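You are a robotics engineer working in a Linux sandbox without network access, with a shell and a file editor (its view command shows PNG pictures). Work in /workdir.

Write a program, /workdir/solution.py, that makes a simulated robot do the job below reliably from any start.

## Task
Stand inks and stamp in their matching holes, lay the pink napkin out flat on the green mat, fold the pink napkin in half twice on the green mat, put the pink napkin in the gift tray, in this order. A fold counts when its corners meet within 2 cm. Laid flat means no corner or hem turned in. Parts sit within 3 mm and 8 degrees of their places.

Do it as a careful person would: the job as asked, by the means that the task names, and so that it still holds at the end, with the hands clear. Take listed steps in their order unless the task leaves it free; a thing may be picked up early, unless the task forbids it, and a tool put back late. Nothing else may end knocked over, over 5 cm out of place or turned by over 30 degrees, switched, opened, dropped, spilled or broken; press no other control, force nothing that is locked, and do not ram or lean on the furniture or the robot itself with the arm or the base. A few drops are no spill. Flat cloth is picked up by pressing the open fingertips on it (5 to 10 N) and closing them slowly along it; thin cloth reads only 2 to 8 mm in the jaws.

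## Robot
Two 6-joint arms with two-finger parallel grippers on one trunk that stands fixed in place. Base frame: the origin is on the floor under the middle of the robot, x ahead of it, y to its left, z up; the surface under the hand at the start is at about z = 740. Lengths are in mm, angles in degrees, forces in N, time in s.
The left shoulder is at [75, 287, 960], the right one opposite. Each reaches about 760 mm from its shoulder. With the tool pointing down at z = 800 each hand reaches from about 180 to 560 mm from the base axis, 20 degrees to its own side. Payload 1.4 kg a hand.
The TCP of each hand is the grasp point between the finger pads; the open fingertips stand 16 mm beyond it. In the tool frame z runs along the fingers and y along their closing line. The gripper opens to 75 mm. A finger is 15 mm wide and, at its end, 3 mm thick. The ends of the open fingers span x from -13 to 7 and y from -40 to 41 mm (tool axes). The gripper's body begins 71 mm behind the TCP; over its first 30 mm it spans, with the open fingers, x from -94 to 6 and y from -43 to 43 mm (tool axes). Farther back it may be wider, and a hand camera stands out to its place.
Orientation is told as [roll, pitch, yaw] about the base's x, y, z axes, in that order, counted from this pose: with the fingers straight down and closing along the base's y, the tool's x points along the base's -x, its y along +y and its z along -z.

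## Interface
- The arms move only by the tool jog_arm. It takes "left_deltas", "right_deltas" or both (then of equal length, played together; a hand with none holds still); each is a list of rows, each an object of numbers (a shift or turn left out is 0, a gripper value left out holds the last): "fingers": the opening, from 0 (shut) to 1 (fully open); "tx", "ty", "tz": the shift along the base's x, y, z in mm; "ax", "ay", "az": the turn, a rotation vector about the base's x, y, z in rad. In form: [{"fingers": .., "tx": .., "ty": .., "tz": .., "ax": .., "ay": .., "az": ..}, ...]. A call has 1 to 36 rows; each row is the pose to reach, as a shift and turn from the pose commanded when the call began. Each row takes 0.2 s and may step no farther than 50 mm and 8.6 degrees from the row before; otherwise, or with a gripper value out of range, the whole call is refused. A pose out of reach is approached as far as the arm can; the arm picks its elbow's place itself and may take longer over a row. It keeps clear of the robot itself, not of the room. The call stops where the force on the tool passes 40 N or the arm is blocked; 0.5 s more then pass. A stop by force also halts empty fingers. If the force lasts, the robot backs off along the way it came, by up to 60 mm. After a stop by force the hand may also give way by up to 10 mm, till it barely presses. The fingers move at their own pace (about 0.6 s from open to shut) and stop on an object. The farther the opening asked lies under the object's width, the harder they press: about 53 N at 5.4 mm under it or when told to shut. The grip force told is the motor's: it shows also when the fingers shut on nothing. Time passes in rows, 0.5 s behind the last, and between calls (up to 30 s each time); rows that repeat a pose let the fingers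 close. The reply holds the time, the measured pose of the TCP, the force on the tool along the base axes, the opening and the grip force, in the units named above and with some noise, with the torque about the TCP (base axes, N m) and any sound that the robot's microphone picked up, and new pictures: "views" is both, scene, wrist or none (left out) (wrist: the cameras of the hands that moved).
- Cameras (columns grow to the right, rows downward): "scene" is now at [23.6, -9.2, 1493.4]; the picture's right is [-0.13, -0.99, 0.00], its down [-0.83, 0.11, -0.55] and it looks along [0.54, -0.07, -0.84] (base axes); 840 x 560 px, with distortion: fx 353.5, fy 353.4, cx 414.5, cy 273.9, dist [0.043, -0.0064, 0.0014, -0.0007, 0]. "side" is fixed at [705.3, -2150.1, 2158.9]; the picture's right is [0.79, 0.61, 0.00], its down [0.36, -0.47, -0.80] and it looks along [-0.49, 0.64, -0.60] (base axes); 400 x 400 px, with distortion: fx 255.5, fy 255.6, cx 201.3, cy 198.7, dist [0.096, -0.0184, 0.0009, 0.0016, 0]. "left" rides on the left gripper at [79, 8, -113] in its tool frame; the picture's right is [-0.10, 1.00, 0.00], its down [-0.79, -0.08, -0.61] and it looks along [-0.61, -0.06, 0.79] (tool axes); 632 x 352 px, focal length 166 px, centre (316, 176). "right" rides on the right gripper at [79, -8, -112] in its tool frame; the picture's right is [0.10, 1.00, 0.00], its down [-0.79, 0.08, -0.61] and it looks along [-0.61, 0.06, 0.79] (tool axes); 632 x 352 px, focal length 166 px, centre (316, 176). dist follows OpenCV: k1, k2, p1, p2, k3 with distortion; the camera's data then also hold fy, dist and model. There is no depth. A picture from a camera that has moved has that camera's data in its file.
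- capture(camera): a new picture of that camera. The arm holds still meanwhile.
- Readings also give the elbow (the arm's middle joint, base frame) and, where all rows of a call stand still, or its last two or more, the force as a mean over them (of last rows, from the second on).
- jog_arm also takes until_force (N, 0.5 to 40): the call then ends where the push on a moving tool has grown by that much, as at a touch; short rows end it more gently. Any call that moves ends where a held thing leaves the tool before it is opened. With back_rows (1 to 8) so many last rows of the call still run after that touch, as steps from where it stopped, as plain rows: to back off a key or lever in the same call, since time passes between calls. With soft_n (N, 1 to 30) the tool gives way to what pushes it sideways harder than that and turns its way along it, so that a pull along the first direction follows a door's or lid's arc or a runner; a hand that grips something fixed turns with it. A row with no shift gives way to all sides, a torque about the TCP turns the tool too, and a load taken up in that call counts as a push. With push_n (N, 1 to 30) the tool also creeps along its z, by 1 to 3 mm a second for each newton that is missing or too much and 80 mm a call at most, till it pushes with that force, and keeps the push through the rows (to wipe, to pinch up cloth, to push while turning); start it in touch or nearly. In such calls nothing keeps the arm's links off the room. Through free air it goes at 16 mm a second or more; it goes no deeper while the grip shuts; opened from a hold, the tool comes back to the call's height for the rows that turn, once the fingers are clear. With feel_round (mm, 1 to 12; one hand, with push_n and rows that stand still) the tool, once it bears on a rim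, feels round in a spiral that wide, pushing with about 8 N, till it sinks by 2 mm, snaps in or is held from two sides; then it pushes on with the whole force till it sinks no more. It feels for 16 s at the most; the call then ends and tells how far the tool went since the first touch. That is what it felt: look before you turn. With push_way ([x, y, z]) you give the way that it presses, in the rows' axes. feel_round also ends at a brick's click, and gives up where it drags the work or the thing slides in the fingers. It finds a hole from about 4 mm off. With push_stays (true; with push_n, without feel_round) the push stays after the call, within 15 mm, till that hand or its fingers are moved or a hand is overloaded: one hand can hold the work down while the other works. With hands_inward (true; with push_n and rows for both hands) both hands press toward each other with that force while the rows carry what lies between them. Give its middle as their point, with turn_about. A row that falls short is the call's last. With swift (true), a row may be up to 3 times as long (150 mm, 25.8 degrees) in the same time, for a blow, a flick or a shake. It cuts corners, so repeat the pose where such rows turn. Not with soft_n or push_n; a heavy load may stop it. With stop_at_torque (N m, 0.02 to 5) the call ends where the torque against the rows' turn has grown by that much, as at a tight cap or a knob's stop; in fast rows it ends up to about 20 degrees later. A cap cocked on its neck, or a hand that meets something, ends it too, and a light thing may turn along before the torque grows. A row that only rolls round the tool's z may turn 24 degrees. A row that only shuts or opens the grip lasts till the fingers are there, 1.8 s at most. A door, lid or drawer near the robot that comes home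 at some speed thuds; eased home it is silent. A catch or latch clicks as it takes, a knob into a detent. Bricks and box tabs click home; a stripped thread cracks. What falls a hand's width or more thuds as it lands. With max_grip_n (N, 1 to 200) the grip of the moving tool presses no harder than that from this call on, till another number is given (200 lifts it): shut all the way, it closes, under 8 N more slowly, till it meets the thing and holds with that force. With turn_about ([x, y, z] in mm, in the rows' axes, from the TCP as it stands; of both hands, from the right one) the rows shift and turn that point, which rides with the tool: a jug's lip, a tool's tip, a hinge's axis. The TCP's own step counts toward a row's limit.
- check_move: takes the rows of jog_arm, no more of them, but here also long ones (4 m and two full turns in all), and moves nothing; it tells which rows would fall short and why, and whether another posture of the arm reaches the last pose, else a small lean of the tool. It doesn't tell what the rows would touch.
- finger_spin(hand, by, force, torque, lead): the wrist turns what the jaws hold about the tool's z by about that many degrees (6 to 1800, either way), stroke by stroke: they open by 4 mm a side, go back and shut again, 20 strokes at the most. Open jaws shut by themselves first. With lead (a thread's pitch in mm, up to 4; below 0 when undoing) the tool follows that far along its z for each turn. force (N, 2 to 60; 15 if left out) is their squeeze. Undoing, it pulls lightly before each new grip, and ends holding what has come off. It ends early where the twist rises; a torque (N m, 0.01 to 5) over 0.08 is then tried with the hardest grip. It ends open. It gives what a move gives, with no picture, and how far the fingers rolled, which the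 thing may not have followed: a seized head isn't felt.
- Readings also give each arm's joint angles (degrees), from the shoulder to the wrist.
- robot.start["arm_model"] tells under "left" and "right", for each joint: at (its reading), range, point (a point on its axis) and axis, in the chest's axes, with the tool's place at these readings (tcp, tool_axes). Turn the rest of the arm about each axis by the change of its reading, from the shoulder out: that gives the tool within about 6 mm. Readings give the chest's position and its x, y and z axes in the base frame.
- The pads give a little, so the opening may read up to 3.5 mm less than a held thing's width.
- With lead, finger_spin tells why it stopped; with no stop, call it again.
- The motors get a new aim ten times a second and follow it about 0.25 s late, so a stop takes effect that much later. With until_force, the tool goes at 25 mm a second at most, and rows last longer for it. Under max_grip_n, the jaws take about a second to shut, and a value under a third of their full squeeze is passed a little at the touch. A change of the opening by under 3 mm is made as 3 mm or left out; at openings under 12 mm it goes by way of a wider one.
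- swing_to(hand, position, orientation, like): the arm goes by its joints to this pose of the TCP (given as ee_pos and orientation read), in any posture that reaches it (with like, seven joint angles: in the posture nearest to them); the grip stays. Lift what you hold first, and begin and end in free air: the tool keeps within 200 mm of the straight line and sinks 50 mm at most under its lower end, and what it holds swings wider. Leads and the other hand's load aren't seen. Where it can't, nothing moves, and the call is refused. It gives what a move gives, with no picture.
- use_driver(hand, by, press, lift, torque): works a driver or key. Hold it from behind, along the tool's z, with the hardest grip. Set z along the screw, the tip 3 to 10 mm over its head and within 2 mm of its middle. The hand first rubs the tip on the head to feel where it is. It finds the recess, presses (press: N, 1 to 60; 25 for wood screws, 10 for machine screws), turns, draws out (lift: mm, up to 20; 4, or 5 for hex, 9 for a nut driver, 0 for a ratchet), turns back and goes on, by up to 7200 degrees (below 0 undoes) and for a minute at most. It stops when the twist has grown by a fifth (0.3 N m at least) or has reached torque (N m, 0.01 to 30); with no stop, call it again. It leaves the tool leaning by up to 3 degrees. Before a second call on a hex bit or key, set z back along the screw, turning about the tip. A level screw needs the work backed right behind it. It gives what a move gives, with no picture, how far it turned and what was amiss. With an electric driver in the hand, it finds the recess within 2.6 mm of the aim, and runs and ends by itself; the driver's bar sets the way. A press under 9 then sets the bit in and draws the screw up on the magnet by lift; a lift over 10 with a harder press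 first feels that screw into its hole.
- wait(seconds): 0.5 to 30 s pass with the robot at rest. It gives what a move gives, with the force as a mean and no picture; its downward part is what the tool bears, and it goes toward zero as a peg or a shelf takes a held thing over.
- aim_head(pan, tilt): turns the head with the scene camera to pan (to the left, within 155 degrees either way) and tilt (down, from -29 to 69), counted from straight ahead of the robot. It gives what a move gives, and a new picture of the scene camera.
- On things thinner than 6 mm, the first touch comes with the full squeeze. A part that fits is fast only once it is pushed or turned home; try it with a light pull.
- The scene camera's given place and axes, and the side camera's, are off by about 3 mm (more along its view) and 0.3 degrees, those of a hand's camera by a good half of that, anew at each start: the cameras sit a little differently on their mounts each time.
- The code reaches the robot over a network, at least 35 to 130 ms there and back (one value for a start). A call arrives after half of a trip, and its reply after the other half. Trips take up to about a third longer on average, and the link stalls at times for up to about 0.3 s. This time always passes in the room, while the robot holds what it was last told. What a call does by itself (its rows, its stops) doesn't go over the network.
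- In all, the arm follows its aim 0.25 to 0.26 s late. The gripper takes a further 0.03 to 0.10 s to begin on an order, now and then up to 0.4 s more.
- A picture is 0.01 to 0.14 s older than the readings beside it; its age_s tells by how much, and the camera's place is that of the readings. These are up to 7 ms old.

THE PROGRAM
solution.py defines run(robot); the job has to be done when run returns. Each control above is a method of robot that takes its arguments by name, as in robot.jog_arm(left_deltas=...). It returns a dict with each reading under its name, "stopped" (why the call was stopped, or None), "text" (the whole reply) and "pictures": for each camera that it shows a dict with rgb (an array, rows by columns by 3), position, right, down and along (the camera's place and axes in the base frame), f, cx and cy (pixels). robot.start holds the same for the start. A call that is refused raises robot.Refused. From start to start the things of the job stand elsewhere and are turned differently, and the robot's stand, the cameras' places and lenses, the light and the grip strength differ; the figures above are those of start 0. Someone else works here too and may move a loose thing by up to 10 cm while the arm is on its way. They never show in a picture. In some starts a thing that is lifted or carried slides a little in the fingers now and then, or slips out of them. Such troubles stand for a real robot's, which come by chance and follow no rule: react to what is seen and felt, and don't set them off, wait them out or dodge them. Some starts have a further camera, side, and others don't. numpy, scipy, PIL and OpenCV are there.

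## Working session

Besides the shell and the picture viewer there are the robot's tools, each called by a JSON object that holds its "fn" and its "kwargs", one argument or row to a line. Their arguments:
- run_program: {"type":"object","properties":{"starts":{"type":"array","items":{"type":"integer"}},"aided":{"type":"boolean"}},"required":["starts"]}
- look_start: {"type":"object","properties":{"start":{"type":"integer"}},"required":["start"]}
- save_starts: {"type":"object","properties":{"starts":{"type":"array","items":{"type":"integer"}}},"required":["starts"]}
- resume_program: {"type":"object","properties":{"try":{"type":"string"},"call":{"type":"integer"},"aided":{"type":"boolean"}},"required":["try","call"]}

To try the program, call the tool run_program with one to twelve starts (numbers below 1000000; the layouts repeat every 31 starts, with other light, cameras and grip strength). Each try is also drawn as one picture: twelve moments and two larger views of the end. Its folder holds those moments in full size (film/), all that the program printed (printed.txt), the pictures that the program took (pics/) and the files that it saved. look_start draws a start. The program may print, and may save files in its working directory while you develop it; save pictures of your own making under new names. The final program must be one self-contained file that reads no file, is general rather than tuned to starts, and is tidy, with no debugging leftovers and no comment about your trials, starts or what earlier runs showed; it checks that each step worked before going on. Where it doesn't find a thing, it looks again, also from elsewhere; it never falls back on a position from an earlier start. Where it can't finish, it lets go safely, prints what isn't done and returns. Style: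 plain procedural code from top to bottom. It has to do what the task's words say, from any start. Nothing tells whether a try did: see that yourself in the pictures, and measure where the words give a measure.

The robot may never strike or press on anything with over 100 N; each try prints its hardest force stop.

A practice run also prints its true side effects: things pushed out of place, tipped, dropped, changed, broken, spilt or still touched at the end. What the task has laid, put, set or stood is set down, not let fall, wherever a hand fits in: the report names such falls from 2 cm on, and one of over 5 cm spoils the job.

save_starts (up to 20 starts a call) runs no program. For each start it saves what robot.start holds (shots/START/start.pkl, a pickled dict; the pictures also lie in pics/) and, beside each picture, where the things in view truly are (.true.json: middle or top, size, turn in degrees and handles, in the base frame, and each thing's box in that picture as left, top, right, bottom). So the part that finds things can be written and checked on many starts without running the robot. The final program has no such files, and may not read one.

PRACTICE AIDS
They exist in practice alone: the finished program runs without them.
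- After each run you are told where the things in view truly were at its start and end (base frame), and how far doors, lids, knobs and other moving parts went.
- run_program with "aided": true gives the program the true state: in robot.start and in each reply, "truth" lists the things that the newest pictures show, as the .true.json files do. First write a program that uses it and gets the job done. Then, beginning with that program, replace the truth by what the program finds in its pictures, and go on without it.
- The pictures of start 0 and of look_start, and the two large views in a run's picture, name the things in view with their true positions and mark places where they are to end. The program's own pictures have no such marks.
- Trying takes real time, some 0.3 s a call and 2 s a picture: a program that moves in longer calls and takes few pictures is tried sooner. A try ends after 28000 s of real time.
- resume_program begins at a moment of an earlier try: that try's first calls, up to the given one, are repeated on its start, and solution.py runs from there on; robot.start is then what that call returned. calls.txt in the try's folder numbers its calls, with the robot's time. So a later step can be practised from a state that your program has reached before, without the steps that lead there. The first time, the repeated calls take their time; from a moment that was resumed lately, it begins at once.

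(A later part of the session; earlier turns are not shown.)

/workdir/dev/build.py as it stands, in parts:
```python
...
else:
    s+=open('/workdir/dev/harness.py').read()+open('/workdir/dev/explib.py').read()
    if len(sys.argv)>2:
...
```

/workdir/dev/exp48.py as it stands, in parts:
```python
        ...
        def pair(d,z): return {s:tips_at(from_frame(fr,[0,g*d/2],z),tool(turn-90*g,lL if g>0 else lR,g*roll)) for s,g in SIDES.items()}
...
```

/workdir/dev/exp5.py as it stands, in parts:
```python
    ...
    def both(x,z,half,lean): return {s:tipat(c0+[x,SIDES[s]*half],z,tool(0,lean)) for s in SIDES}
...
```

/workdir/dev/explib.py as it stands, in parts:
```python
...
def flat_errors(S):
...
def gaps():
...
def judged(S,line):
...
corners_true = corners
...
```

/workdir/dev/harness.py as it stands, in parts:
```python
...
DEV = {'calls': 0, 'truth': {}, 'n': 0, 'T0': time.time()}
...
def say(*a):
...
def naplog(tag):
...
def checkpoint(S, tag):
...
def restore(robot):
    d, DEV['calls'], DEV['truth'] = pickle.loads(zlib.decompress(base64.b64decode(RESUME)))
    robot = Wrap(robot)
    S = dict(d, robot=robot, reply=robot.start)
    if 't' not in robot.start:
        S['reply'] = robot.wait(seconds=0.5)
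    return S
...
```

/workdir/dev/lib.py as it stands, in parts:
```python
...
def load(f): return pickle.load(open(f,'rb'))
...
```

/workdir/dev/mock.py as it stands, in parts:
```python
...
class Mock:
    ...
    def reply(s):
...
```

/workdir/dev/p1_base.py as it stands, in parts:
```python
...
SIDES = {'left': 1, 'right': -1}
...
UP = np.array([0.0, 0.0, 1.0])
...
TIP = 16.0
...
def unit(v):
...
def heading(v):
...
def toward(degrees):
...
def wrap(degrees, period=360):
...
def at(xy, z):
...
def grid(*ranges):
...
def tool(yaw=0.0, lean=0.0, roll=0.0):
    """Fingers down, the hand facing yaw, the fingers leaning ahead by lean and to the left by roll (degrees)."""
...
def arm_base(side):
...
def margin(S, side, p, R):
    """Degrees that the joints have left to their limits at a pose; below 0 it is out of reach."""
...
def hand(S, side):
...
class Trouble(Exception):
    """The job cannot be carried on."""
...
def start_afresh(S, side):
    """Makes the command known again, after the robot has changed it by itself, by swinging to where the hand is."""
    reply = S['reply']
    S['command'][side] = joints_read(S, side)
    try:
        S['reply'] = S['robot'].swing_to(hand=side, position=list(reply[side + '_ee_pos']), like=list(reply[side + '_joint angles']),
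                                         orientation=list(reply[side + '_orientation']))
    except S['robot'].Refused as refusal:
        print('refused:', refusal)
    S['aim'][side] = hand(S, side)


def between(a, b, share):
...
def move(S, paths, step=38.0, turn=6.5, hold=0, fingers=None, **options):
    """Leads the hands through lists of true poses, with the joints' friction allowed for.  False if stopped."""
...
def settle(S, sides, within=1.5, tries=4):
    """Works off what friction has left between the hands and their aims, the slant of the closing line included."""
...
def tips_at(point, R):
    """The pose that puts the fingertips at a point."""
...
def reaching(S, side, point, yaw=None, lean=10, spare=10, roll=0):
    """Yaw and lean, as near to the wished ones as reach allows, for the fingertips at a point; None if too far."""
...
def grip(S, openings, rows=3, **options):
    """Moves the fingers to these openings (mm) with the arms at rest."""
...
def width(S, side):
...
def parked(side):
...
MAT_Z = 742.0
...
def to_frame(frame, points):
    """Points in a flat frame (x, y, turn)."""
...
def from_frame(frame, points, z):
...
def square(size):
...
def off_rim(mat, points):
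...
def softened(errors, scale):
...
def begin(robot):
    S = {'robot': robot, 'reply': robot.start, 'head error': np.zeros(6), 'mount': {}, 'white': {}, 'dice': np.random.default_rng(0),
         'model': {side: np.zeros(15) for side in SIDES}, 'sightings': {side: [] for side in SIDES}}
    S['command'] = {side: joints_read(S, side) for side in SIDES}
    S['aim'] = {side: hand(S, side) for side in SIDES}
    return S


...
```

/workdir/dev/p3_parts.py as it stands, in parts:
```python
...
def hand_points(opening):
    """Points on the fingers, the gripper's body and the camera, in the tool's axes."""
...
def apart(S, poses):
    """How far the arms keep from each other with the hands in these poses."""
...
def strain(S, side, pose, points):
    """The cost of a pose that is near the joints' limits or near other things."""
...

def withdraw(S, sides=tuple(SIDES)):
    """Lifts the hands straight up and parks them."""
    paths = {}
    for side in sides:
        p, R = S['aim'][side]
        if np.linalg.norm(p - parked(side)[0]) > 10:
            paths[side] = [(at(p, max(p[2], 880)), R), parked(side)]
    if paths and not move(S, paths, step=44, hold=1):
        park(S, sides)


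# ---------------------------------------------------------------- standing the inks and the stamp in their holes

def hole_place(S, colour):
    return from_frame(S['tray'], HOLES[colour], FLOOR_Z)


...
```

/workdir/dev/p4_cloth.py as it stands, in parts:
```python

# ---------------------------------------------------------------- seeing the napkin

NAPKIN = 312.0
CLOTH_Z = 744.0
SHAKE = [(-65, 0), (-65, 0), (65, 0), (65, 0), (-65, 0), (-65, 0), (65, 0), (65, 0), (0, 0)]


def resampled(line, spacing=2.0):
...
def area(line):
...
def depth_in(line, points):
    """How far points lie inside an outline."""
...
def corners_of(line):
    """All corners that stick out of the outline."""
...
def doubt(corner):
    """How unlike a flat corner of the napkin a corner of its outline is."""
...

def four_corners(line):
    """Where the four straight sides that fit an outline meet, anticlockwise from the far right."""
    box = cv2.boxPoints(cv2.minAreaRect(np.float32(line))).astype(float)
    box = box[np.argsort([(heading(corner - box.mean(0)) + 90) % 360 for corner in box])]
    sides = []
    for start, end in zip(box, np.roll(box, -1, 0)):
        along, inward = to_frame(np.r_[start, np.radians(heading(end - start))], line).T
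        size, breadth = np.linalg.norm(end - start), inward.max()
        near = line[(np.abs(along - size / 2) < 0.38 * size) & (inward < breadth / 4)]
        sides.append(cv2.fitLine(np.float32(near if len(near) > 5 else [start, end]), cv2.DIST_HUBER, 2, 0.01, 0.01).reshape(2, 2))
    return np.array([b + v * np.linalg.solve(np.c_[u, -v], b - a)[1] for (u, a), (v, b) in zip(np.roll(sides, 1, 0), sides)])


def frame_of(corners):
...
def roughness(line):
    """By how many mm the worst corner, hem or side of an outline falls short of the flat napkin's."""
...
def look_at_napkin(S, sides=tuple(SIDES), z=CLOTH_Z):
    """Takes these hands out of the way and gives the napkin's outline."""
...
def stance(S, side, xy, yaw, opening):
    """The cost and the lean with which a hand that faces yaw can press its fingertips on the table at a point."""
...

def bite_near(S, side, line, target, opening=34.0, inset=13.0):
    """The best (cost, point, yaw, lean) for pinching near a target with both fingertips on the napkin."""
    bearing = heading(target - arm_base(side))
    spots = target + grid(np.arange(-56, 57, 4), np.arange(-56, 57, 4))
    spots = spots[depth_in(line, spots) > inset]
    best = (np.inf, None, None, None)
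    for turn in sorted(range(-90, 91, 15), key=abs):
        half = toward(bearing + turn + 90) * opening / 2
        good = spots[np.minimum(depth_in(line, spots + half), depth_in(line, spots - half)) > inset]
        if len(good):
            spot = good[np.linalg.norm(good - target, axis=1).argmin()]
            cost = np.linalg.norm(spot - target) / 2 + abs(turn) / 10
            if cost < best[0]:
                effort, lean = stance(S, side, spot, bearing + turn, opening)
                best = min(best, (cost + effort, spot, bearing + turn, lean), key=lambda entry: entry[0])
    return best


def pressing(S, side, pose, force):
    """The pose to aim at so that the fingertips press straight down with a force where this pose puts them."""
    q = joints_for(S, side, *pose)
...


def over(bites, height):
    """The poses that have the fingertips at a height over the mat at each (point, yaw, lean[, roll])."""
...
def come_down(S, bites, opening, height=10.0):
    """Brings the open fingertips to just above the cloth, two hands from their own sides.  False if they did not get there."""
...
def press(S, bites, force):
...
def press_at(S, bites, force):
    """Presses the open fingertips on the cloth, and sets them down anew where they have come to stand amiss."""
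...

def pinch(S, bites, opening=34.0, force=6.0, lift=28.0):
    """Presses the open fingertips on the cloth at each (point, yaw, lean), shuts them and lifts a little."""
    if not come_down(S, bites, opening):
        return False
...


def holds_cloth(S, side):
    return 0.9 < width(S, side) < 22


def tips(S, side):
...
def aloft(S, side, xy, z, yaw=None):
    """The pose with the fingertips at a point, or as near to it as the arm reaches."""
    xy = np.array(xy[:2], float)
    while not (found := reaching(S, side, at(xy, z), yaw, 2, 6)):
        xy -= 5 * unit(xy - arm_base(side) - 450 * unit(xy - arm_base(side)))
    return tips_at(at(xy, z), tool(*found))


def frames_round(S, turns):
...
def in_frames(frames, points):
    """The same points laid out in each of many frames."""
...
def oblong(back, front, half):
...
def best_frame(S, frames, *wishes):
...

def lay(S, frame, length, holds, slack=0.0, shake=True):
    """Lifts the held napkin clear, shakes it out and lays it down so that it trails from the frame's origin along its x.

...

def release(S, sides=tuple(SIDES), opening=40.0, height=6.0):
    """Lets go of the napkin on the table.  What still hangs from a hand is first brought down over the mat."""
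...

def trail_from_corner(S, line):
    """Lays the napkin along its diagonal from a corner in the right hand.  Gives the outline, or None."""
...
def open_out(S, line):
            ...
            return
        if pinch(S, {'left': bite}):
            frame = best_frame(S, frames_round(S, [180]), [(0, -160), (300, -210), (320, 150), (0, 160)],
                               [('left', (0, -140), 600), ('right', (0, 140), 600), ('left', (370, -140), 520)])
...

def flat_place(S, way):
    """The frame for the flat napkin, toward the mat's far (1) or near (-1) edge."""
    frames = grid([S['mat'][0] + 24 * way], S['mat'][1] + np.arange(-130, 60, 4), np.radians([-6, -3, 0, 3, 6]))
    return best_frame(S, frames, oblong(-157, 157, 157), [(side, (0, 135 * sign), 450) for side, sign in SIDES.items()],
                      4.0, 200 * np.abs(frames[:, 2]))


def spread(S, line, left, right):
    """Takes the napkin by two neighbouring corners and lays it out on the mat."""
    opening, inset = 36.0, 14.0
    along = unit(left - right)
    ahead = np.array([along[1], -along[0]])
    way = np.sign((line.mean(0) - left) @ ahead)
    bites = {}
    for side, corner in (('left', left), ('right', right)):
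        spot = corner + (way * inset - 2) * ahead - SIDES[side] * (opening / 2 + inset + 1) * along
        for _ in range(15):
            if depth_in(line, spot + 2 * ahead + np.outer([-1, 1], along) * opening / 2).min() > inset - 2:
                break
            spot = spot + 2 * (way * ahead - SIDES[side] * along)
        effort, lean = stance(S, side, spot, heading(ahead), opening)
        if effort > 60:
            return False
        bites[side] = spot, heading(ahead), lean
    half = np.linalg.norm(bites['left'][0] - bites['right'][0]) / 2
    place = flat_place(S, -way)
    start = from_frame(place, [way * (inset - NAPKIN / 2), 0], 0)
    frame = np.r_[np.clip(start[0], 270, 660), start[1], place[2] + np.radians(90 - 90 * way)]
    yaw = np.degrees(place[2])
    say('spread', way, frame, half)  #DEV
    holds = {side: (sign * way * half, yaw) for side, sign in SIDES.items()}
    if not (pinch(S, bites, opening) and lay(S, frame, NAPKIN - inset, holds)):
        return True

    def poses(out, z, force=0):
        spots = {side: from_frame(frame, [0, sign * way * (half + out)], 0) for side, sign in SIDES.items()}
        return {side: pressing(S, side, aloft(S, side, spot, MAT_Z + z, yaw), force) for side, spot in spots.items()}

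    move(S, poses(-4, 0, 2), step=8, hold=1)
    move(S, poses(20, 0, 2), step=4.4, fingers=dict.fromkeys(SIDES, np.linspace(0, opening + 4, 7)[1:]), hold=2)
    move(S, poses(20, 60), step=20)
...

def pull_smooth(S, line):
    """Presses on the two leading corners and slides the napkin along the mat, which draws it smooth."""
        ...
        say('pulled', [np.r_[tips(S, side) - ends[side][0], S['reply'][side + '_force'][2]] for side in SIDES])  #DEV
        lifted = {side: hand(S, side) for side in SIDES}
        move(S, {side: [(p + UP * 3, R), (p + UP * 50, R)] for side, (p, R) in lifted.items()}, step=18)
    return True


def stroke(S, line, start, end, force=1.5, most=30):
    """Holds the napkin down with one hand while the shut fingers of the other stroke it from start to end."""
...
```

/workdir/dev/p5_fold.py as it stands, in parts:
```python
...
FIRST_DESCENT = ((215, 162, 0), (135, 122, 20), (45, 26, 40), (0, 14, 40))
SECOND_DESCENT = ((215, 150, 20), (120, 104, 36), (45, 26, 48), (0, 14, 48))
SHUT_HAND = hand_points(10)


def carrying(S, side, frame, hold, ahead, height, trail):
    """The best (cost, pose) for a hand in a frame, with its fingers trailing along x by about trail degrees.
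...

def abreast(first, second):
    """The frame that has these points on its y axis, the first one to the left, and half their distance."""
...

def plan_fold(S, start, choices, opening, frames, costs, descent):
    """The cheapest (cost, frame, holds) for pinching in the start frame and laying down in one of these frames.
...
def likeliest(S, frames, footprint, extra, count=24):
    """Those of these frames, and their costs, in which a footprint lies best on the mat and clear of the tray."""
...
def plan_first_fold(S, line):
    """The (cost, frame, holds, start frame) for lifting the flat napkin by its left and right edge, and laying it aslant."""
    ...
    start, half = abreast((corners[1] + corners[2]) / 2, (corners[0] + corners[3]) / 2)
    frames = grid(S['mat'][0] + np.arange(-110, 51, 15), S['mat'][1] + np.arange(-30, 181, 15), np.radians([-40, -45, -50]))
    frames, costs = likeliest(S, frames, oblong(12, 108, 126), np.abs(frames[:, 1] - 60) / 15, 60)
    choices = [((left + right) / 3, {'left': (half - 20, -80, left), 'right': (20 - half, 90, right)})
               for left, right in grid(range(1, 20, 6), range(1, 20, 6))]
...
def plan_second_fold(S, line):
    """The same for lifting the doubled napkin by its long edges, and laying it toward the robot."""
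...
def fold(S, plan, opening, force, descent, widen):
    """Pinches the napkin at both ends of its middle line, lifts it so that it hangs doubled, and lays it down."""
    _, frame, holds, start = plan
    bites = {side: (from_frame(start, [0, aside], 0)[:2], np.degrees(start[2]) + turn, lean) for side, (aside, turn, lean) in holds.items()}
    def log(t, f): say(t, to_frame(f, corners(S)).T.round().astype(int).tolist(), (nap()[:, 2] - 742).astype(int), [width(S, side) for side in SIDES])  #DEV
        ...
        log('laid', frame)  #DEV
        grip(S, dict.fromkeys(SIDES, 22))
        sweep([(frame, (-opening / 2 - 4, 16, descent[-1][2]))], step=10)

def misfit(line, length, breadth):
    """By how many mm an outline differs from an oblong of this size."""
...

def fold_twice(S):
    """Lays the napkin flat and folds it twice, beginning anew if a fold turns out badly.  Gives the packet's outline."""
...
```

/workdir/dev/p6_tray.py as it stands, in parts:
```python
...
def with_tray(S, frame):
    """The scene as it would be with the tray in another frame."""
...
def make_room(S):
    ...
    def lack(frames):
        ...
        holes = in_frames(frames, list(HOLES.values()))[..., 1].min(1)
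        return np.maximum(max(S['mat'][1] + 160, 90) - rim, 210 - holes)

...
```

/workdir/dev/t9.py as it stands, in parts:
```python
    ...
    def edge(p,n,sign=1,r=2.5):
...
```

View /tmp/a.png

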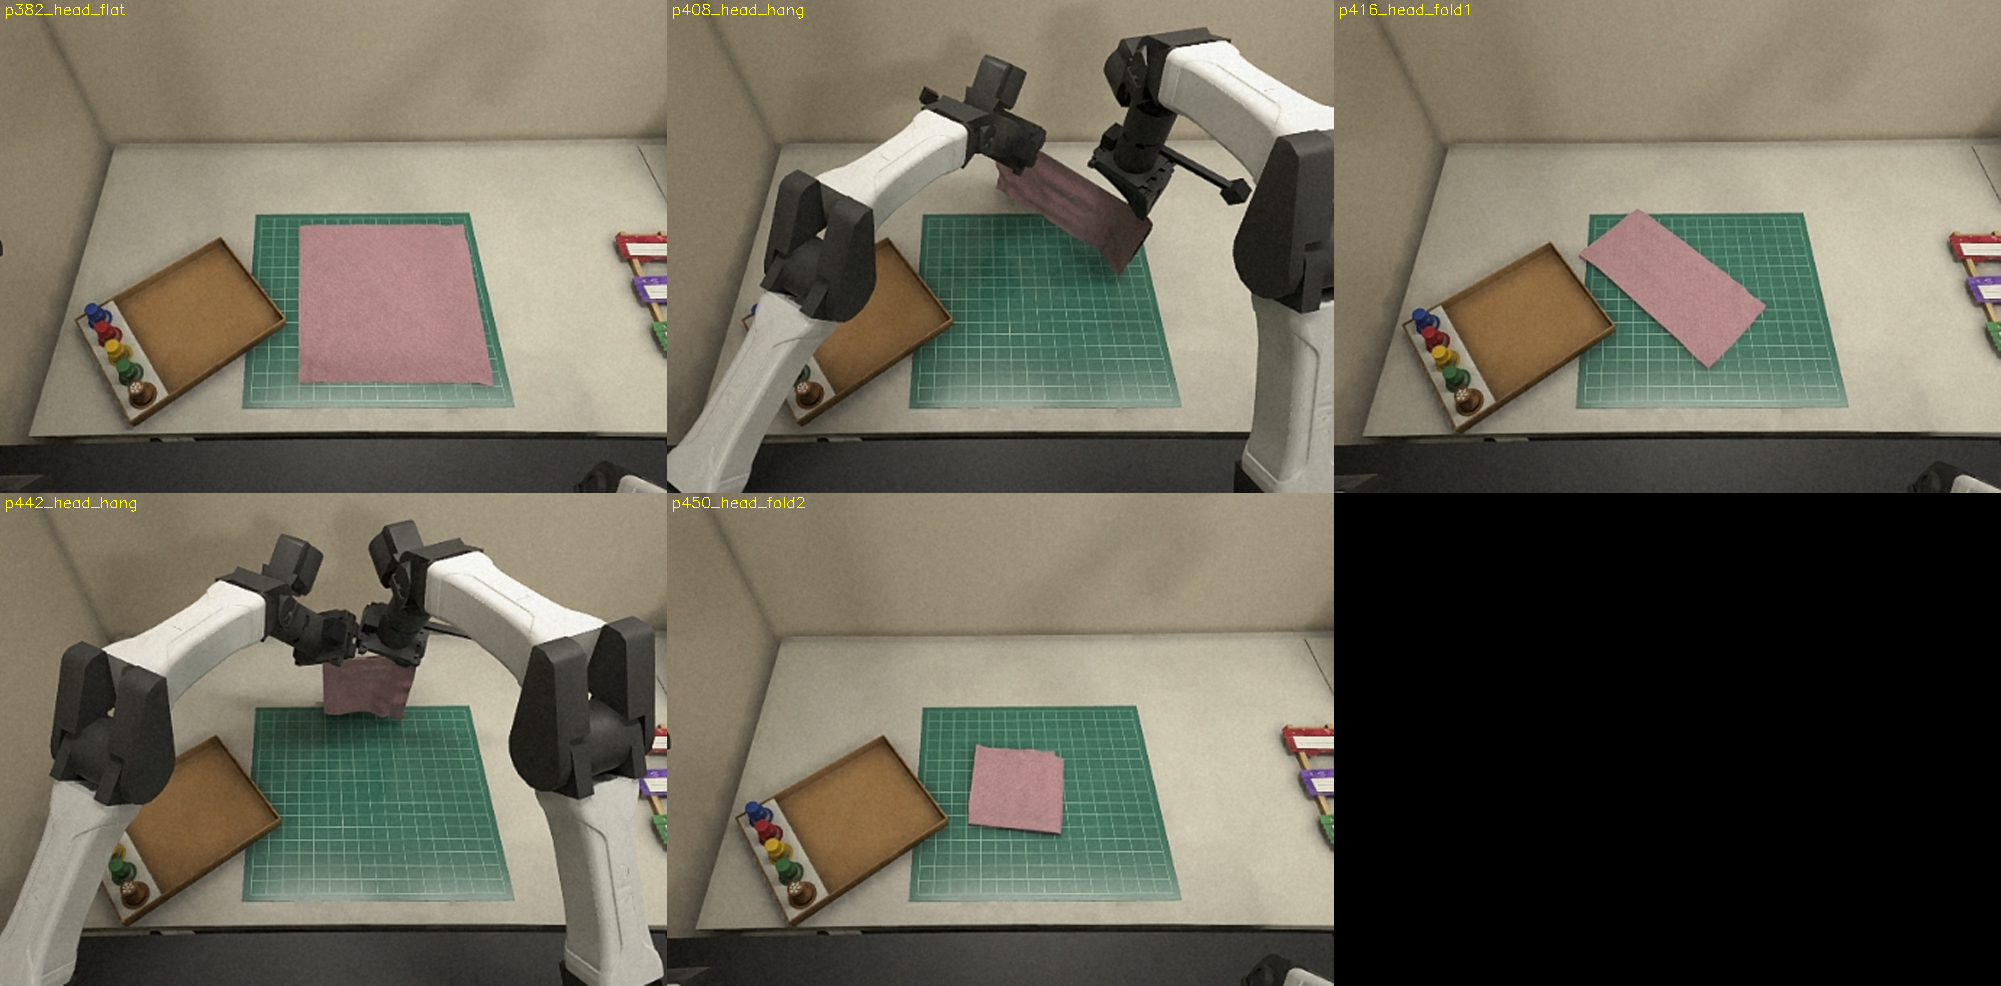

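```bash
cd /workdir/dev; cp p4_cloth.py old_p4g.py; cp p5_fold.py old_p5g.py; cp p3_parts.py old_p3g.py; python3 - <<'E'
s=open('p4_cloth.py').read()
def between(s,a,b):
    i=s.index(a);j=s.index(b,i) if b else len(s);return i,j
def put(s,a,b,new):
    i,j=between(s,a,b);return s[:i]+new+s[j:]
s=s.replace("SHAKE = [(-65, 0), (-65, 0), (65, 0), (65, 0), (-65, 0), (-65, 0), (65, 0), (65, 0), (0, 0)]\n","SHUT_HAND = hand_points(10)\n")
s=s.replace('''def four_corners(line):''','''def edge_doubt(line, first, second):
    """How unlike an edge of the napkin the outline is from one of its corners to another."""
    stretch = np.roll(line, -first['index'], 0)[:(second['index'] - first['index']) % len(line)]
    chord, surplus = second['tip'] - first['tip'], 2.0 * len(stretch) - 305
    bulge = np.ptp((stretch - first['tip']) @ unit([chord[1], -chord[0]]))
    return (doubt(first) + doubt(second) + bulge) / 2 + max(surplus, -0.3 * surplus) + max(np.linalg.norm(chord) - 315, 0)


def four_corners(line):''')
s=put(s,'def bite_near(','def pressing(','''def bite_near(S, side, line, target, yaw=None, opening=34.0, inset=13.0):
    """The best (cost, point, yaw, lean) for pinching near a target with both fingertips on the napkin."""
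    yaw = heading(target - arm_base(side)) if yaw is None else yaw
    spots = target + grid(np.arange(-57, 58, 3), np.arange(-57, 58, 3))
    spots = spots[depth_in(line, spots) > inset]
    best = (np.inf, None, None, None)
    for turn in sorted(range(-90, 91, 15), key=abs):
        if abs(turn) / 10 < best[0]:
            half = toward(yaw + turn + 90) * opening / 2
            good = spots[np.minimum(depth_in(line, spots + half), depth_in(line, spots - half)) > inset]
            if len(good):
                spot = good[np.linalg.norm(good - target, axis=1).argmin()]
                effort, lean = stance(S, side, spot, yaw + turn, opening)
                cost = effort + abs(turn) / 10 + max(np.linalg.norm(spot - target) - 36, 0) / 2
                best = min(best, (cost, spot, yaw + turn, lean), key=lambda entry: entry[0])
    return best


def crowding(S, poses):
    gap = apart(S, poses)
    return max(15 - gap, 0) / 2 + 5 * max(3 - gap, 0)


def abreast(first, second):
    """The frame that has these points on its y axis, the first one to the left, and half their distance."""
    return np.r_[(first + second) / 2, np.radians(wrap(heading(first - second) - 90))], np.linalg.norm(first - second) / 2


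''')
s=put(s,'def pinch(','def holds_cloth(','''def pinch_once(S, bites, opening, force):
    if not come_down(S, bites, opening):
        return
    press_at(S, bites, force)
    for _ in range(10):
        rows = round(max(width(S, side) for side in bites) / 5) + 1
        steps = {side: np.linspace(width(S, side), 0, rows + 1)[1:] for side in bites}
        if grip(S, {side: np.where(step < 4, 0, step) for side, step in steps.items()}, rows=rows):
            break
        press(S, bites, force)
    move(S, {side: [pose, over(bites, 28)[side]] for side, pose in over(bites, 4).items()}, step=12, hold=1)
    say('pinch', opening, force, [(side[0], np.r_[tuple(b)].round().astype(int).tolist()) for side, b in bites.items()], S['misses'], [width(S, side) for side in bites])  #DEV


def pinch(S, bites, opening, force, middle=None):
    """Presses the open fingertips on the cloth at each (point, yaw, lean), shuts them and lifts a little.

    A hand that comes up empty tries again wider and harder, and a little nearer to the middle if that is given.
    """
    pinch_once(S, bites, opening, force)
    again = {side: (xy if middle is None else xy + 9 * unit(middle - xy), *angles)
             for side, (xy, *angles) in bites.items() if not holds_cloth(S, side)}
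    if again:
        pinch_once(S, again, min(opening + 10, 74), force + 4)
    return all(holds_cloth(S, side) for side in bites)


''')
s=s.replace("reaching(S, side, at(xy, z), yaw, 2, 6)):\n        xy -=","reaching(S, side, at(xy, z), yaw, np.interp(xy[0], (270, 310), (-8, 2)), 6)):\n        xy -=")
s=put(s,'def lay(S','def release(','''def lift(S, goals, length):
    """Takes the hands that hold the napkin up to these poses; two hands turn about their middle."""
    def spread_of(poses):
        spots = np.array([p + TIP * R[:, 2] for p, R in poses])[:, :2]
        return spots.mean(0), spots - spots.mean(0)

    starts = [S['aim'][side] for side in goals]
    least = min(np.linalg.norm(spread_of(poses)[1][0]) for poses in (starts, goals.values()))
    paths = {side: [(p + UP * 50, R)] for side, (p, R) in zip(goals, starts)}
    for share, height in ((0.3, 0.55), (0.65, 0.85)):
        poses = [between(start, goal, share) for start, goal in zip(starts, goals.values())]
        middle, offsets = spread_of(poses)
        for side, (_, R), offset in zip(goals, poses, offsets):
            spot = middle + unit(offset) * max(np.linalg.norm(offset), least)
            paths[side].append(aloft(S, side, spot, MAT_Z + height * length, heading(R[:, 1]) - 90))
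    return move(S, {side: path + [goals[side]] for side, path in paths.items()}, step=32, hold=1)


def lay(S, frame, length, holds, slack=0.0):
    """Lifts the held napkin clear and lays it down so that it trails from the frame's origin along its x.

    holds gives each hand's (y in the frame, yaw).  Two hands part by up to slack more, till the napkin is taut.
    """
    def point(side, ahead):
        return from_frame(frame, [ahead, holds[side][0] + np.sign(holds[side][0]) * wider], 0)[:2]

    def stage(ahead, z):
        return {side: aloft(S, side, point(side, ahead), z, yaw) for side, (_, yaw) in holds.items()}

    top, run, wider = MAT_Z + length + 12, length + 90, 0.0
    while run > length and not all(point(side, run)[0] > max(250, S['mat'][0] - 200)
                                   and reaching(S, side, at(point(side, run), top), yaw, 2, 6)
                                   for side, (_, yaw) in holds.items()):
        run -= 5
    middle = 0.55 * run
    if not lift(S, stage(middle, top + 20), length):
        return False
    settle(S, holds, 4, 1)
    for _ in range(int(slack / 8)):
        wider += 8
        move(S, stage(middle, top + 20), hold=1)
        settle(S, holds, 4, 1)
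        lack = abs(holds['left'][0]) + wider - abreast(tips(S, 'left'), tips(S, 'right'))[1]
        if lack > 7:
            wider -= lack + 5
            break
    move(S, stage(run, top), step=26, hold=3)
    naplog('up run %d wider %d' % (run, wider))  #DEV
    late = 0.6 * (run - length)
    stages = [stage(late + (run - late) * share, MAT_Z + 24 + (top - MAT_Z - 24) * share) for share in (0.8, 0.6, 0.4, 0.2, 0)]
    return (move(S, {side: [poses[side] for poses in stages + [stage(0, MAT_Z + 16)]] for side in holds}, step=26, hold=1)
            and all(holds_cloth(S, side) for side in holds))


''')
s=put(s,'def trail_from_corner(','def pull_smooth(','''def flat_place(S, way):
    """The frame for the flat napkin, toward the mat's far (1) or near (-1) edge."""
    frames = grid([S['mat'][0] + 24 * way], S['mat'][1] + np.arange(-130, 60, 4), np.radians([-6, -3, 0, 3, 6]))
    return best_frame(S, frames, oblong(-157, 157, 157), [(side, (0, 135 * sign), 450) for side, sign in SIDES.items()],
                      4.0, 200 * np.abs(frames[:, 2]))


def lay_out(S, way, half, twists, slack):
    """Lays the napkin from both hands on the mat, trailing away from the robot (way 1) or toward it, and lets go."""
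    place = flat_place(S, -way)
    origin = from_frame(place, [way * (14 - NAPKIN / 2), 0], 0)
    frame = np.r_[np.clip(origin[0], 270, 660), origin[1], place[2] + np.radians(90 - 90 * way)]
    holds = {side: (sign * way * half, np.degrees(place[2]) + twists[side]) for side, sign in SIDES.items()}
    say('lay out', way, frame, round(half), twists, slack)  #DEV
    if lay(S, frame, NAPKIN - 14, holds, slack):
        S['let go at'] = [tips(S, side) for side in SIDES]
        half = abreast(*S['let go at'])[1]

        def poses(out, z, force=0):
            spots = {side: from_frame(frame, [0, sign * way * (half + out)], 0) for side, sign in SIDES.items()}
            return {side: pressing(S, side, aloft(S, side, spots[side], MAT_Z + z, holds[side][1]), force) for side in SIDES}

        move(S, poses(-4, 0, 2), step=8, hold=1)
        move(S, poses(20, 0, 2), step=4.4, fingers=dict.fromkeys(SIDES, np.linspace(0, 38, 7)[1:]), hold=2)
        move(S, poses(20, 60), step=20)


def trail_from_corner(S, line, loose):
    """Lays the napkin along its diagonal from a corner in the right hand.  Gives the outline, or None."""
    options = [(doubt(corner) / 2, corner['tip']) for corner in corners_of(line)] + [(-30, tip) for tip in loose]
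    for count in range(2):
        bites = [(cost + 15 * S['dice'].random(), bite_near(S, 'right', line, target))
                 for cost, target in sorted(options, key=lambda option: option[0])[:5]]
        cost, (effort, *bite) = min(bites, key=lambda entry: entry[0] + entry[1][0])
        frame = best_frame(S, frames_round(S, np.arange(40, 101, 10)), [(0, 0), (260, -130), (430, 0), (260, 150)],
                           [('right', (0, 0), 350), ('right', (490, 0), 590), ('left', (270, -60), 500)])
        if not (effort < np.inf and pinch(S, {'right': bite}, 34, 6, line.mean(0)) and lay(S, frame, 400, {'right': (0, None)})):
            return None
        S['tag'] = 'kite'  #DEV
        line = look_at_napkin(S, ['left'])
        far = np.linalg.norm(line - tips(S, 'right'), axis=1)
        say('kite', frame, far.max())  #DEV
        if far.max() > 330 or count:
            return line
        release(S)
        options = [(0, line[far.argmax()])]


def open_out(S, line, loose):
    """Trails the napkin from one corner, takes what looks like the next one in the left hand, and lays it from both."""
    line = trail_from_corner(S, line, loose)
    if line is None or not holds_cloth(S, 'right'):
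        return
    held, options = tips(S, 'right'), []
    axis = np.r_[held, np.radians(heading(line[np.linalg.norm(line - held, axis=1).argmax()] - held))]
    for corner in corners_of(line):
        ahead, aside = to_frame(axis, line[corner['index']])
        if ahead > 100 and abs(aside) > 25:
            cost, *bite = bite_near(S, 'left', line, corner['tip'])
            if cost < np.inf:
                cost += max(crowding(S, {'left': over({'left': bite}, z)['left'], 'right': S['aim']['right']}) for z in (0, 70))
                cost += abs(np.hypot(ahead, aside) - 285) / 2 + doubt(corner) / 4 - min(abs(aside), 100) / 4
                options.append((cost, bite))
            say('shoulder', line[corner['index']], round(ahead), round(aside), round(corner['angle']), round(min(cost, 999)))  #DEV
    cost, bite = min(options, key=lambda option: option[0], default=(np.inf, None))
    if cost < 100 and pinch(S, {'left': bite}, 34, 6, line.mean(0)):
        half = np.clip(abreast(tips(S, 'left'), held)[1] - 10, 95, 125)
        lay_out(S, -1, half, dict.fromkeys(SIDES, 0), 70)


def edge_bites(S, line, most):
    """Bites for both hands at the two corners that are likeliest to be neighbours, or None if that costs too much."""
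    pairs, best = [], (most, None)
    for first, second in itertools.permutations(corners_of(line), 2):
        ends = [first['tip'], second['tip']]
        if np.linalg.norm(ends[0] - ends[1]) > 225:
            again = all(any(np.linalg.norm(end - spot) < 80 for spot in S['let go at']) for end in ends)
            pairs.append((edge_doubt(line, first, second) + 22 * again + 8 * S['dice'].random(), ends))
    for cost, ends in sorted(pairs, key=lambda pair: pair[0]):
        for corners in (ends, ends[::-1]):
            yaw = np.degrees(abreast(*corners)[0][2])
            if abs(yaw) < 105 and cost + abs(yaw) / 8 < best[0]:
                found = {side: bite_near(S, side, line, corner, yaw) for side, corner in zip(SIDES, corners)}
                total = cost + abs(yaw) / 8 + found['left'][0] + found['right'][0]
                if total < best[0]:
                    bites = {side: found[side][1:] for side in SIDES}
                    best = min(best, (total + max(crowding(S, over(bites, z)) for z in (0, 70)), bites), key=lambda entry: entry[0])
    say('edge', round(best[0]), [round(pair[0]) for pair in sorted(pairs, key=lambda pair: pair[0])[:4]], best[1] and [(int(np.linalg.norm(corners_true(S) - b[0], axis=1).argmin()), round(np.linalg.norm(corners_true(S) - b[0], axis=1).min())) for b in best[1].values()])  #DEV
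    return best[1]


def spread(S, line, opened, way=1):
    """Takes the napkin by two corners and lays it out on the mat, turned over if way is -1.  False if none are found."""
    bites = edge_bites(S, line, 200 if opened else 95)
    if bites and pinch(S, bites, 34, 8, line.mean(0)):
        start, half = abreast(tips(S, 'left'), tips(S, 'right'))
        twists = {side: wrap(bites[side][1] - np.degrees(start[2])) for side in SIDES}
        taut = opened and half > 115
        lay_out(S, way * np.sign(to_frame(start, line.mean(0))[0]), half if taut else max(half - 8, 95), twists, 0 if taut else 50)
    return bool(bites)


''')
s=s.replace('''        lifted = {side: hand(S, side) for side in SIDES}
        move(S, {side: [(p + UP * 3, R), (p + UP * 50, R)] for side, (p, R) in lifted.items()}, step=18)
    return True


def stroke(''','''    lift_off(S)
    return True


def stroke(''')
s=s.replace('def pull_smooth(','''def lift_off(S):
    poses = {side: hand(S, side) for side in SIDES}
    move(S, {side: [(p + UP * 3, R), (p + UP * 50, R)] for side, (p, R) in poses.items()}, step=18)


def pull_smooth(''')
s=put(s,'def stroke(',None,'''def turned_in(S, line):
    """The start and end of a stroke that turns out the corner or hem where the outline falls shortest of a square."""
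    def errors(frame):
        outside = np.abs(to_frame(frame, line[::3])).max(1) - NAPKIN / 2 - 2
        return np.r_[softened(outside, 3), 0.5 * np.maximum(outside - 3, 0)]

    guess = frame_of(four_corners(line)) + np.r_[S['dice'].normal(0, 8, 2), 0]
    frame = least_squares(errors, guess, x_scale=[1, 1, 0.01]).x
    rim = from_frame(frame, resampled(oblong(-158, 158, 158), 4), 0)[:, :2]
    target = rim[depth_in(line, rim).argmin()]
    gap = target - line[np.linalg.norm(line - target, axis=1).argmin()]
    way = unit(unit(gap) + unit(target - frame[:2]))
    return target - way * (2 * np.linalg.norm(gap) + 12), target + way * 25


def stroke(S, line):
    """Holds the napkin down with one hand while the shut fingers of the other stroke out what is turned in on top."""
    start, end = turned_in(S, line)
    way, best = heading(end - start), (80,)
    behind = start - np.outer(np.arange(110, 400, 30), toward(way))
    for side, other in (('left', 'right'), ('right', 'left')):
        slants = [(way + turn, lean, -np.sign(turn) * tilt) for turn, lean, tilt in grid([-90, 90], range(-12, 49, 6), range(-10, 31, 10))]
        slants = [(sum(strain(S, side, tips_at(at(xy, MAT_Z), tool(*slant)), SHUT_HAND) for xy in (start, end))
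                   + slant[2] * np.sign(slant[0] - way) / 3 + abs(slant[1]) / 4, slant) for slant in slants]
        for spot in behind[depth_in(line, behind) > 20]:
            yaw = heading(spot - arm_base(other))
            effort, lean = stance(S, other, spot, yaw, 10)
            effort += np.linalg.norm(spot - start) / 30
            for cost, slant in sorted(slants)[:12]:
                if cost + effort < best[0]:
                    bites = {side: (start, *slant), other: (spot, yaw, lean)}
                    cost += effort + 2 * max(crowding(S, over(bites, z)) for z in (0, 70))
                    best = min(best, (cost, side, other, bites), key=lambda entry: entry[0])
    say('stroke', start, end, best, 'depth', depth_in(line, corners_true(S)).round())  #DEV
    if len(best) > 1:
        _, side, other, bites = best
        first, last = [pressing(S, side, tips_at(at(xy, MAT_Z + 2), tool(*bites[side][1:])), 2) for xy in (start, end)]
        if come_down(S, bites, 0) and press(S, {other: bites[other]}, 10) and move(S, {side: first}, step=8, hold=2):
            move(S, {side: last}, step=8, hold=2)
        lift_off(S)


def lay_flat(S, loose=()):
    """Works on the napkin till it lies flat on the mat.  Gives its outline and the plan for the first fold.

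    loose lists places where the napkin's own corners are known to lie.
    """
    done = []
    for count in range(70):
        line = look_at_napkin(S)
        fill = area(line) / NAPKIN ** 2
        rough = roughness(line) if fill > 0.8 else np.inf
        pulls = len(list(itertools.takewhile('pull'.__eq__, done[::-1])))
        say('RESULT', S.get('tag'), flat_errors(S), 'area %.3f rough %.1f' % (fill, rough), 'depth', depth_in(line, corners_true(S)).round())  #DEV
        if rough < min(6.5 + pulls + count / 20, 9.5) + max(count - 30, 0) / 5 and off_rim(S['mat'], line).max() < 0:
            plan = plan_first_fold(S, line)
            if plan[0] < 200 + 10 * count:
                return line, plan
        smoothable = rough < 11 and pulls < 3 or rough < 26 and done[-1:] in (['spread'], ['hang'])
        if smoothable and np.linalg.norm(line.mean(0) - flat_place(S, 0)[:2]) < 90 and pull_smooth(S, line):
            done.append('pull')
        elif fill > 0.8 and done.count('spread') > 1 and done[-1] != 'stroke' and done.count('stroke') < 8:
            if done.count('stroke') > 2 * done.count('flip') + 1:
                spread(S, line, True, -1)
                done.append('flip')
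            else:
                stroke(S, line)
                done.append('stroke')
                S['let go at'] = []
        elif fill > 0.45 and done.count('hang') < 3 and done.count('spread') < 10 and spread(S, line, fill > 0.8):
            done.append('spread' if fill > 0.8 else 'hang')
        else:
            open_out(S, line, loose)
            done, loose = [], ()
        S['tag'] = (done or ['open'])[-1]  #DEV
        release(S)
    raise Trouble('the napkin does not come to lie flat')
''')
open('p4_cloth.py','w').write(s)

s=open('p5_fold.py').read()
s=s.replace("SHUT_HAND = hand_points(10)\n","")
s=put(s,'def abreast(','def plan_fold(','')
s=put(s,"    frames = grid(S['mat'][0] + np.arange(-110, 51, 15)","    choices = [((left + right) / 3",'''    frames = grid(S['mat'][0] + np.arange(-155, 51, 15), S['mat'][1] + np.arange(-75, 181, 15), np.radians([-40, -45, -50]))
    far = np.linalg.norm(in_frames(frames, [(60, 0)])[:, 0] - arm_base('right'), axis=1)
    frames, costs = likeliest(S, frames, oblong(12, 108, 126), np.abs(frames[:, 1] - 60) / 15 + 3 * np.maximum(far - 505, 0), 90)
''')
s=s.replace("    _, frame, holds, start = plan\n","    _, frame, holds, start = plan\n")
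s=s.replace("        grip(S, dict.fromkeys(SIDES, 22))\n","        S['let go at'] = [tips(S, side) for side in SIDES]\n        grip(S, dict.fromkeys(SIDES, 22))\n")
s=put(s,'def fold_twice(',None,'''def look_at_fold(S):
    release(S, opening=26, height=14)
    line = look_at_napkin(S, z=CLOTH_Z + 2)
    judged(S, line); checkpoint(S, '%s_%d' % (S['tag'], DEV['calls']))  #DEV
    return line


def fold_twice(S):
    """Lays the napkin flat and folds it twice, beginning anew if a fold turns out badly.  Gives the packet's outline."""
    loose = []
    for _ in range(8):
        line, plan = lay_flat(S, loose)
        checkpoint(S, 'flat%d' % DEV['calls']); S['tag'] = 'fold1'  #DEV
        fold(S, plan, 44, 7, FIRST_DESCENT, 6)
        line, loose = look_at_fold(S), []
        if misfit(line, 316, 158) < 14: closeups(S, line)  #DEV
        for _ in range(2):
            if misfit(line, 316, 158) < 14 and (plan := plan_second_fold(S, line))[0] < 300:
                S['tag'] = 'fold2'  #DEV
                fold(S, plan, 70, 10, SECOND_DESCENT, 2)
                line = look_at_fold(S)
                loose = [from_frame(plan[1], [135, -75], 0)[:2]] if misfit(line, 158, 156) < 30 else []
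        if loose: closeups(S, line)  #DEV
        if gaps().max() > 21: continue  #DEV
        if misfit(line, 158, 156) < 16:
            return line
    raise Trouble('the folds do not come out neatly')
''')
open('p5_fold.py','w').write(s)

s=open('p6_tray.py').read()
s=s.replace("return np.maximum(max(S['mat'][1] + 160, 90) - rim, 210 - holes)","return np.maximum(max(S['mat'][1] + 200, 130) - rim, max(S['mat'][1] + 230, 230) - holes)")
s=s.replace("pinch(S, {'left': bite}):\n            lay(S, frame, 330, {'left': (0, None)}, shake=False)","pinch(S, {'left': bite}, 34, 6):\n            lay(S, frame, 330, {'left': (0, None)})")
open('p6_tray.py','w').write(s)

s=open('p1_base.py').read()
s=s.replace("""    S = {'robot': robot, 'reply': robot.start, 'head error': np.zeros(6), 'mount': {}, 'white': {}, 'dice': np.random.default_rng(0),
         'model': {side: np.zeros(15) for side in SIDES}, 'sightings': {side: [] for side in SIDES}}""","""    S = {'robot': robot, 'reply': robot.start, 'head error': np.zeros(6), 'mount': {}, 'white': {}, 'astray': set(),
         'model': {side: np.zeros(15) for side in SIDES}, 'sightings': {side: [] for side in SIDES}, 'let go at': [],
         'dice': np.random.default_rng(0)}""")
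s=s.replace("""                                         orientation=list(reply[side + '_orientation']))
    except S['robot'].Refused as refusal:
        print('refused:', refusal)
""","""                                         orientation=list(reply[side + '_orientation']))
        S['astray'].discard(side)
    except S['robot'].Refused:
        S['astray'].add(side)
        say('swing refused', side)  #DEV
""")
open('p1_base.py','w').write(s)

s=open('p3_parts.py').read()
s=put(s,'def withdraw(','# ------------','''def withdraw(S, sides=tuple(SIDES)):
    """Lifts the hands straight up and parks them.  Where that way is barred, they first step ahead or outward."""
    for step in ((0, 0, 0), (38, 0, 16), (8, 38, 16), (30, 24, 16)):
        paths = {}
        for side in sides:
            p, R = S['aim'][side]
            if np.linalg.norm(p - parked(side)[0]) > 25:
                p = p + np.multiply(step, [1, SIDES[side], 1])
                paths[side] = [(p, R)] * any(step) + [(at(p, max(p[2], 880)), R), parked(side)]
        if not paths or move(S, paths, step=44, hold=1):
            break
    for side in S['astray'] & set(sides):
        start_afresh(S, side)


''')
open('p3_parts.py','w').write(s)
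s=open('harness.py').read()
s=s.replace("    S = dict(d, robot=robot, reply=robot.start)\n","    S = dict({'astray': set(), 'let go at': []}, **d, robot=robot, reply=robot.start)\n")
open('harness.py','w').write(s)
E
cat > t27.py <<'E'
exec(open('/workdir/dev/lib.py').read())
S0=load('/workdir/runs/045_start2/ck_twice.pkl')[0]
def box(fr,a,b,h): return resampled(from_frame(fr,oblong(a,b,h),0)[:,:2])
for mx in (375,425,475,525):
  for my in (-100,-50,0,50,100):
    S=dict(S0,mat=np.array([mx,my,0.]),model={s:np.zeros(15) for s in SIDES})
    S=with_tray(S,np.array([mx,max(my+225,155)+140,np.pi]));t=time.time()
    c,fr,h,st=plan_first_fold(S,box(flat_place(S,1 if mx<450 else -1),-158,158,158))
    if h is None: print((mx,my),'none');continue
    L=box(fr,-20,138,158)
    print((mx,my),round(c),(fr*[1,1,57.3]).round(),[int(v[2]) for v in h.values()],[[int(carrying(S,s,fr,h[s],*g)[0]) for g in FIRST_DESCENT] for s in SIDES],'off',off_rim(S['mat'],L).max().round(),end=' | ')
    c,fr,h,st=plan_second_fold(S,L)
    if h is None: print("none");continue
    print(round(c),[int(margin(S,s,*tips_at(from_frame(st,[0,h[s][0]],736),tool(np.degrees(st[2])+h[s][1],h[s][2])))) for s in SIDES],fr*[1,1,57.3],[(int(v[1]),int(v[2])) for v in h.values()],[[int(carrying(S,s,fr,h[s],*g)[0]) for g in SECOND_DESCENT] for s in SIDES],'off',off_rim(S['mat'],box(fr,-30,130,78)).max().round(),round(time.time()-t))
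E
cd ..; time python3 dev/t27.py
```

```text
(375, -100) 16 [340.   5. -50.] [1, 1] [[6, 0, 0, 0], [0, 0, 2, 4]] off 12.0 | 16 [39, 11] [380. -20. -20.] [(-90, 36), (90, 16)] [[1, 0, 0, 0], [0, 0, 0, 0]] off -36.0 2
(375, -50) 12 [325.  40. -45.] [1, 1] [[4, 0, 0, 0], [0, 0, 2, 4]] off 6.0 | 17 [26, 17] [380. -50. -20.] [(-90, 40), (90, 4)] [[2, 0, 0, 1], [0, 0, 0, 0]] off -36.0 2
(375, 0) 10 [325.  60. -40.] [1, 1] [[4, 0, 0, 0], [0, 0, 2, 4]] off -16.0 | 18 [31, 7] [380. -20. -20.] [(-90, 32), (90, 20)] [[2, 0, 0, 0], [0, 0, 0, 0]] off -36.0 2
(375, 50) 10 [325.  65. -40.] [1, 1] [[4, 0, 0, 0], [0, 0, 2, 4]] off -15.0 | 18 [30, 7] [380. -30. -10.] [(-90, 32), (90, 20)] [[0, 0, 0, 0], [0, 0, 0, 0]] off -31.0 2
(375, 100) 11 [325.  85. -40.] [1, 1] [[4, 0, 0, 0], [0, 0, 2, 4]] off 15.0 | 21 [27, 9] [380.  20. -10.] [(-90, 32), (90, 20)] [[0, 0, 0, 0], [0, 0, 0, 0]] off -31.0 2
(425, -100) 15 [420.   5. -50.] [1, 1] [[9, 1, 0, 0], [0, 0, 0, 0]] off 15.0 | 16 [51, 11] [380. -20. -20.] [(-90, 40), (90, 4)] [[2, 0, 0, 1], [0, 0, 0, 0]] off -46.0 2
(425, -50) 12 [420.  40. -45.] [1, 1] [[8, 0, 0, 0], [0, 0, 0, 0]] off 14.0 | 18 [45, 10] [380. -50. -20.] [(-90, 40), (90, 4)] [[2, 0, 0, 1], [0, 0, 0, 0]] off -86.0 2
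(425, 0) 11 [345.  60. -40.] [1, 1] [[5, 0, 0, 0], [0, 0, 2, 4]] off 7.0 | 16 [27, 12] [380. -20. -20.] [(-90, 40), (90, 4)] [[2, 0, 0, 1], [0, 0, 0, 0]] off -72.0 2
(425, 50) 11 [345.  65. -40.] [1, 1] [[4, 0, 0, 0], [0, 0, 2, 4]] off 7.0 | 16 [26, 13] [380. -30. -10.] [(-90, 40), (90, 4)] [[0, 0, 0, 1], [0, 0, 0, 0]] off -31.0 2
(425, 100) 12 [345.  85. -40.] [1, 1] [[4, 0, 0, 0], [0, 0, 2, 4]] off 15.0 | 21 [27, 10] [380.  20. -10.] [(-90, 36), (90, 16)] [[0, 0, 0, 0], [0, 0, 0, 0]] off -31.0 1
(475, -100) 15 [410.   5. -45.] [1, 1] [[8, 0, 0, 0], [0, 0, 0, 0]] off 21.0 | 17 [49, 7] [380. -20. -20.] [(-90, 40), (90, 4)] [[2, 0, 0, 1], [0, 0, 0, 0]] off -40.0 2
(475, -50) 12 [410.  40. -45.] [1, 1] [[8, 0, 0, 0], [0, 0, 0, 0]] off 6.0 | 17 [43, 11] [380. -50. -20.] [(-90, 40), (90, 4)] [[2, 0, 0, 1], [0, 0, 0, 0]] off -40.0 2
(475, 0) 10 [395.  60. -40.] [1, 1] [[7, 0, 0, 0], [0, 0, 0, 1]] off 7.0 | 17 [37, 9] [380. -20. -20.] [(-90, 40), (90, 4)] [[2, 0, 0, 1], [0, 0, 0, 0]] off -40.0 1
(475, 50) 11 [395.  65. -40.] [1, 1] [[7, 0, 0, 0], [0, 0, 0, 1]] off 7.0 | 16 [36, 9] [380. -30. -10.] [(-90, 40), (90, 4)] [[0, 0, 0, 1], [0, 0, 0, 0]] off -31.0 1
(475, 100) 16 [380.  85. -40.] [1, 1] [[6, 0, 0, 0], [0, 0, 0, 4]] off 22.0 | 21 [30, 12] [380.  20. -10.] [(-90, 40), (90, 4)] [[0, 0, 0, 1], [0, 0, 0, 0]] off -31.0 0
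(525, -100) 22 [430. -10. -40.] [7, 1] [[11, 1, 0, 0], [1, 0, 0, 0]] off 22.0 | 27 [56, 6] [400. -40.   0.] [(-90, 40), (84, 4)] [[0, 0, 4, 1], [1, 0, 0, 0]] off -35.0 2
(525, -50) 16 [430.  25. -40.] [1, 1] [[9, 0, 0, 0], [1, 0, 0, 0]] off 22.0 | 24 [50, 9] [400. -30.   0.] [(-90, 40), (84, 4)] [[0, 0, 4, 1], [1, 0, 0, 0]] off -35.0 1
(525, 0) 17 [430.  15. -40.] [1, 1] [[9, 1, 0, 0], [1, 0, 0, 0]] off 22.0 | 25 [51, 8] [400. -40.   0.] [(-90, 40), (84, 4)] [[0, 0, 0, 1], [1, 0, 0, 0]] off -35.0 1
(525, 50) 26 [430.  35. -45.] [1, 1] [[9, 1, 0, 0], [1, 0, 0, 0]] off 31.0 | 22 [48, 9] [400. -30.   0.] [(-90, 40), (90, 4)] [[0, 0, 0, 1], [1, 0, 0, 0]] off -35.0 0
(525, 100) 63 [415.  55. -45.] [1, 1] [[8, 0, 0, 0], [0, 0, 0, 0]] off 46.0 | 25 [42, 12] [400.   0.   0.] [(-90, 40), (90, 4)] [[0, 0, 0, 1], [2, 0, 0, 0]] off -32.0 0
real	0m30.510s
user	0m30.562s
sys	0m0.072s
```

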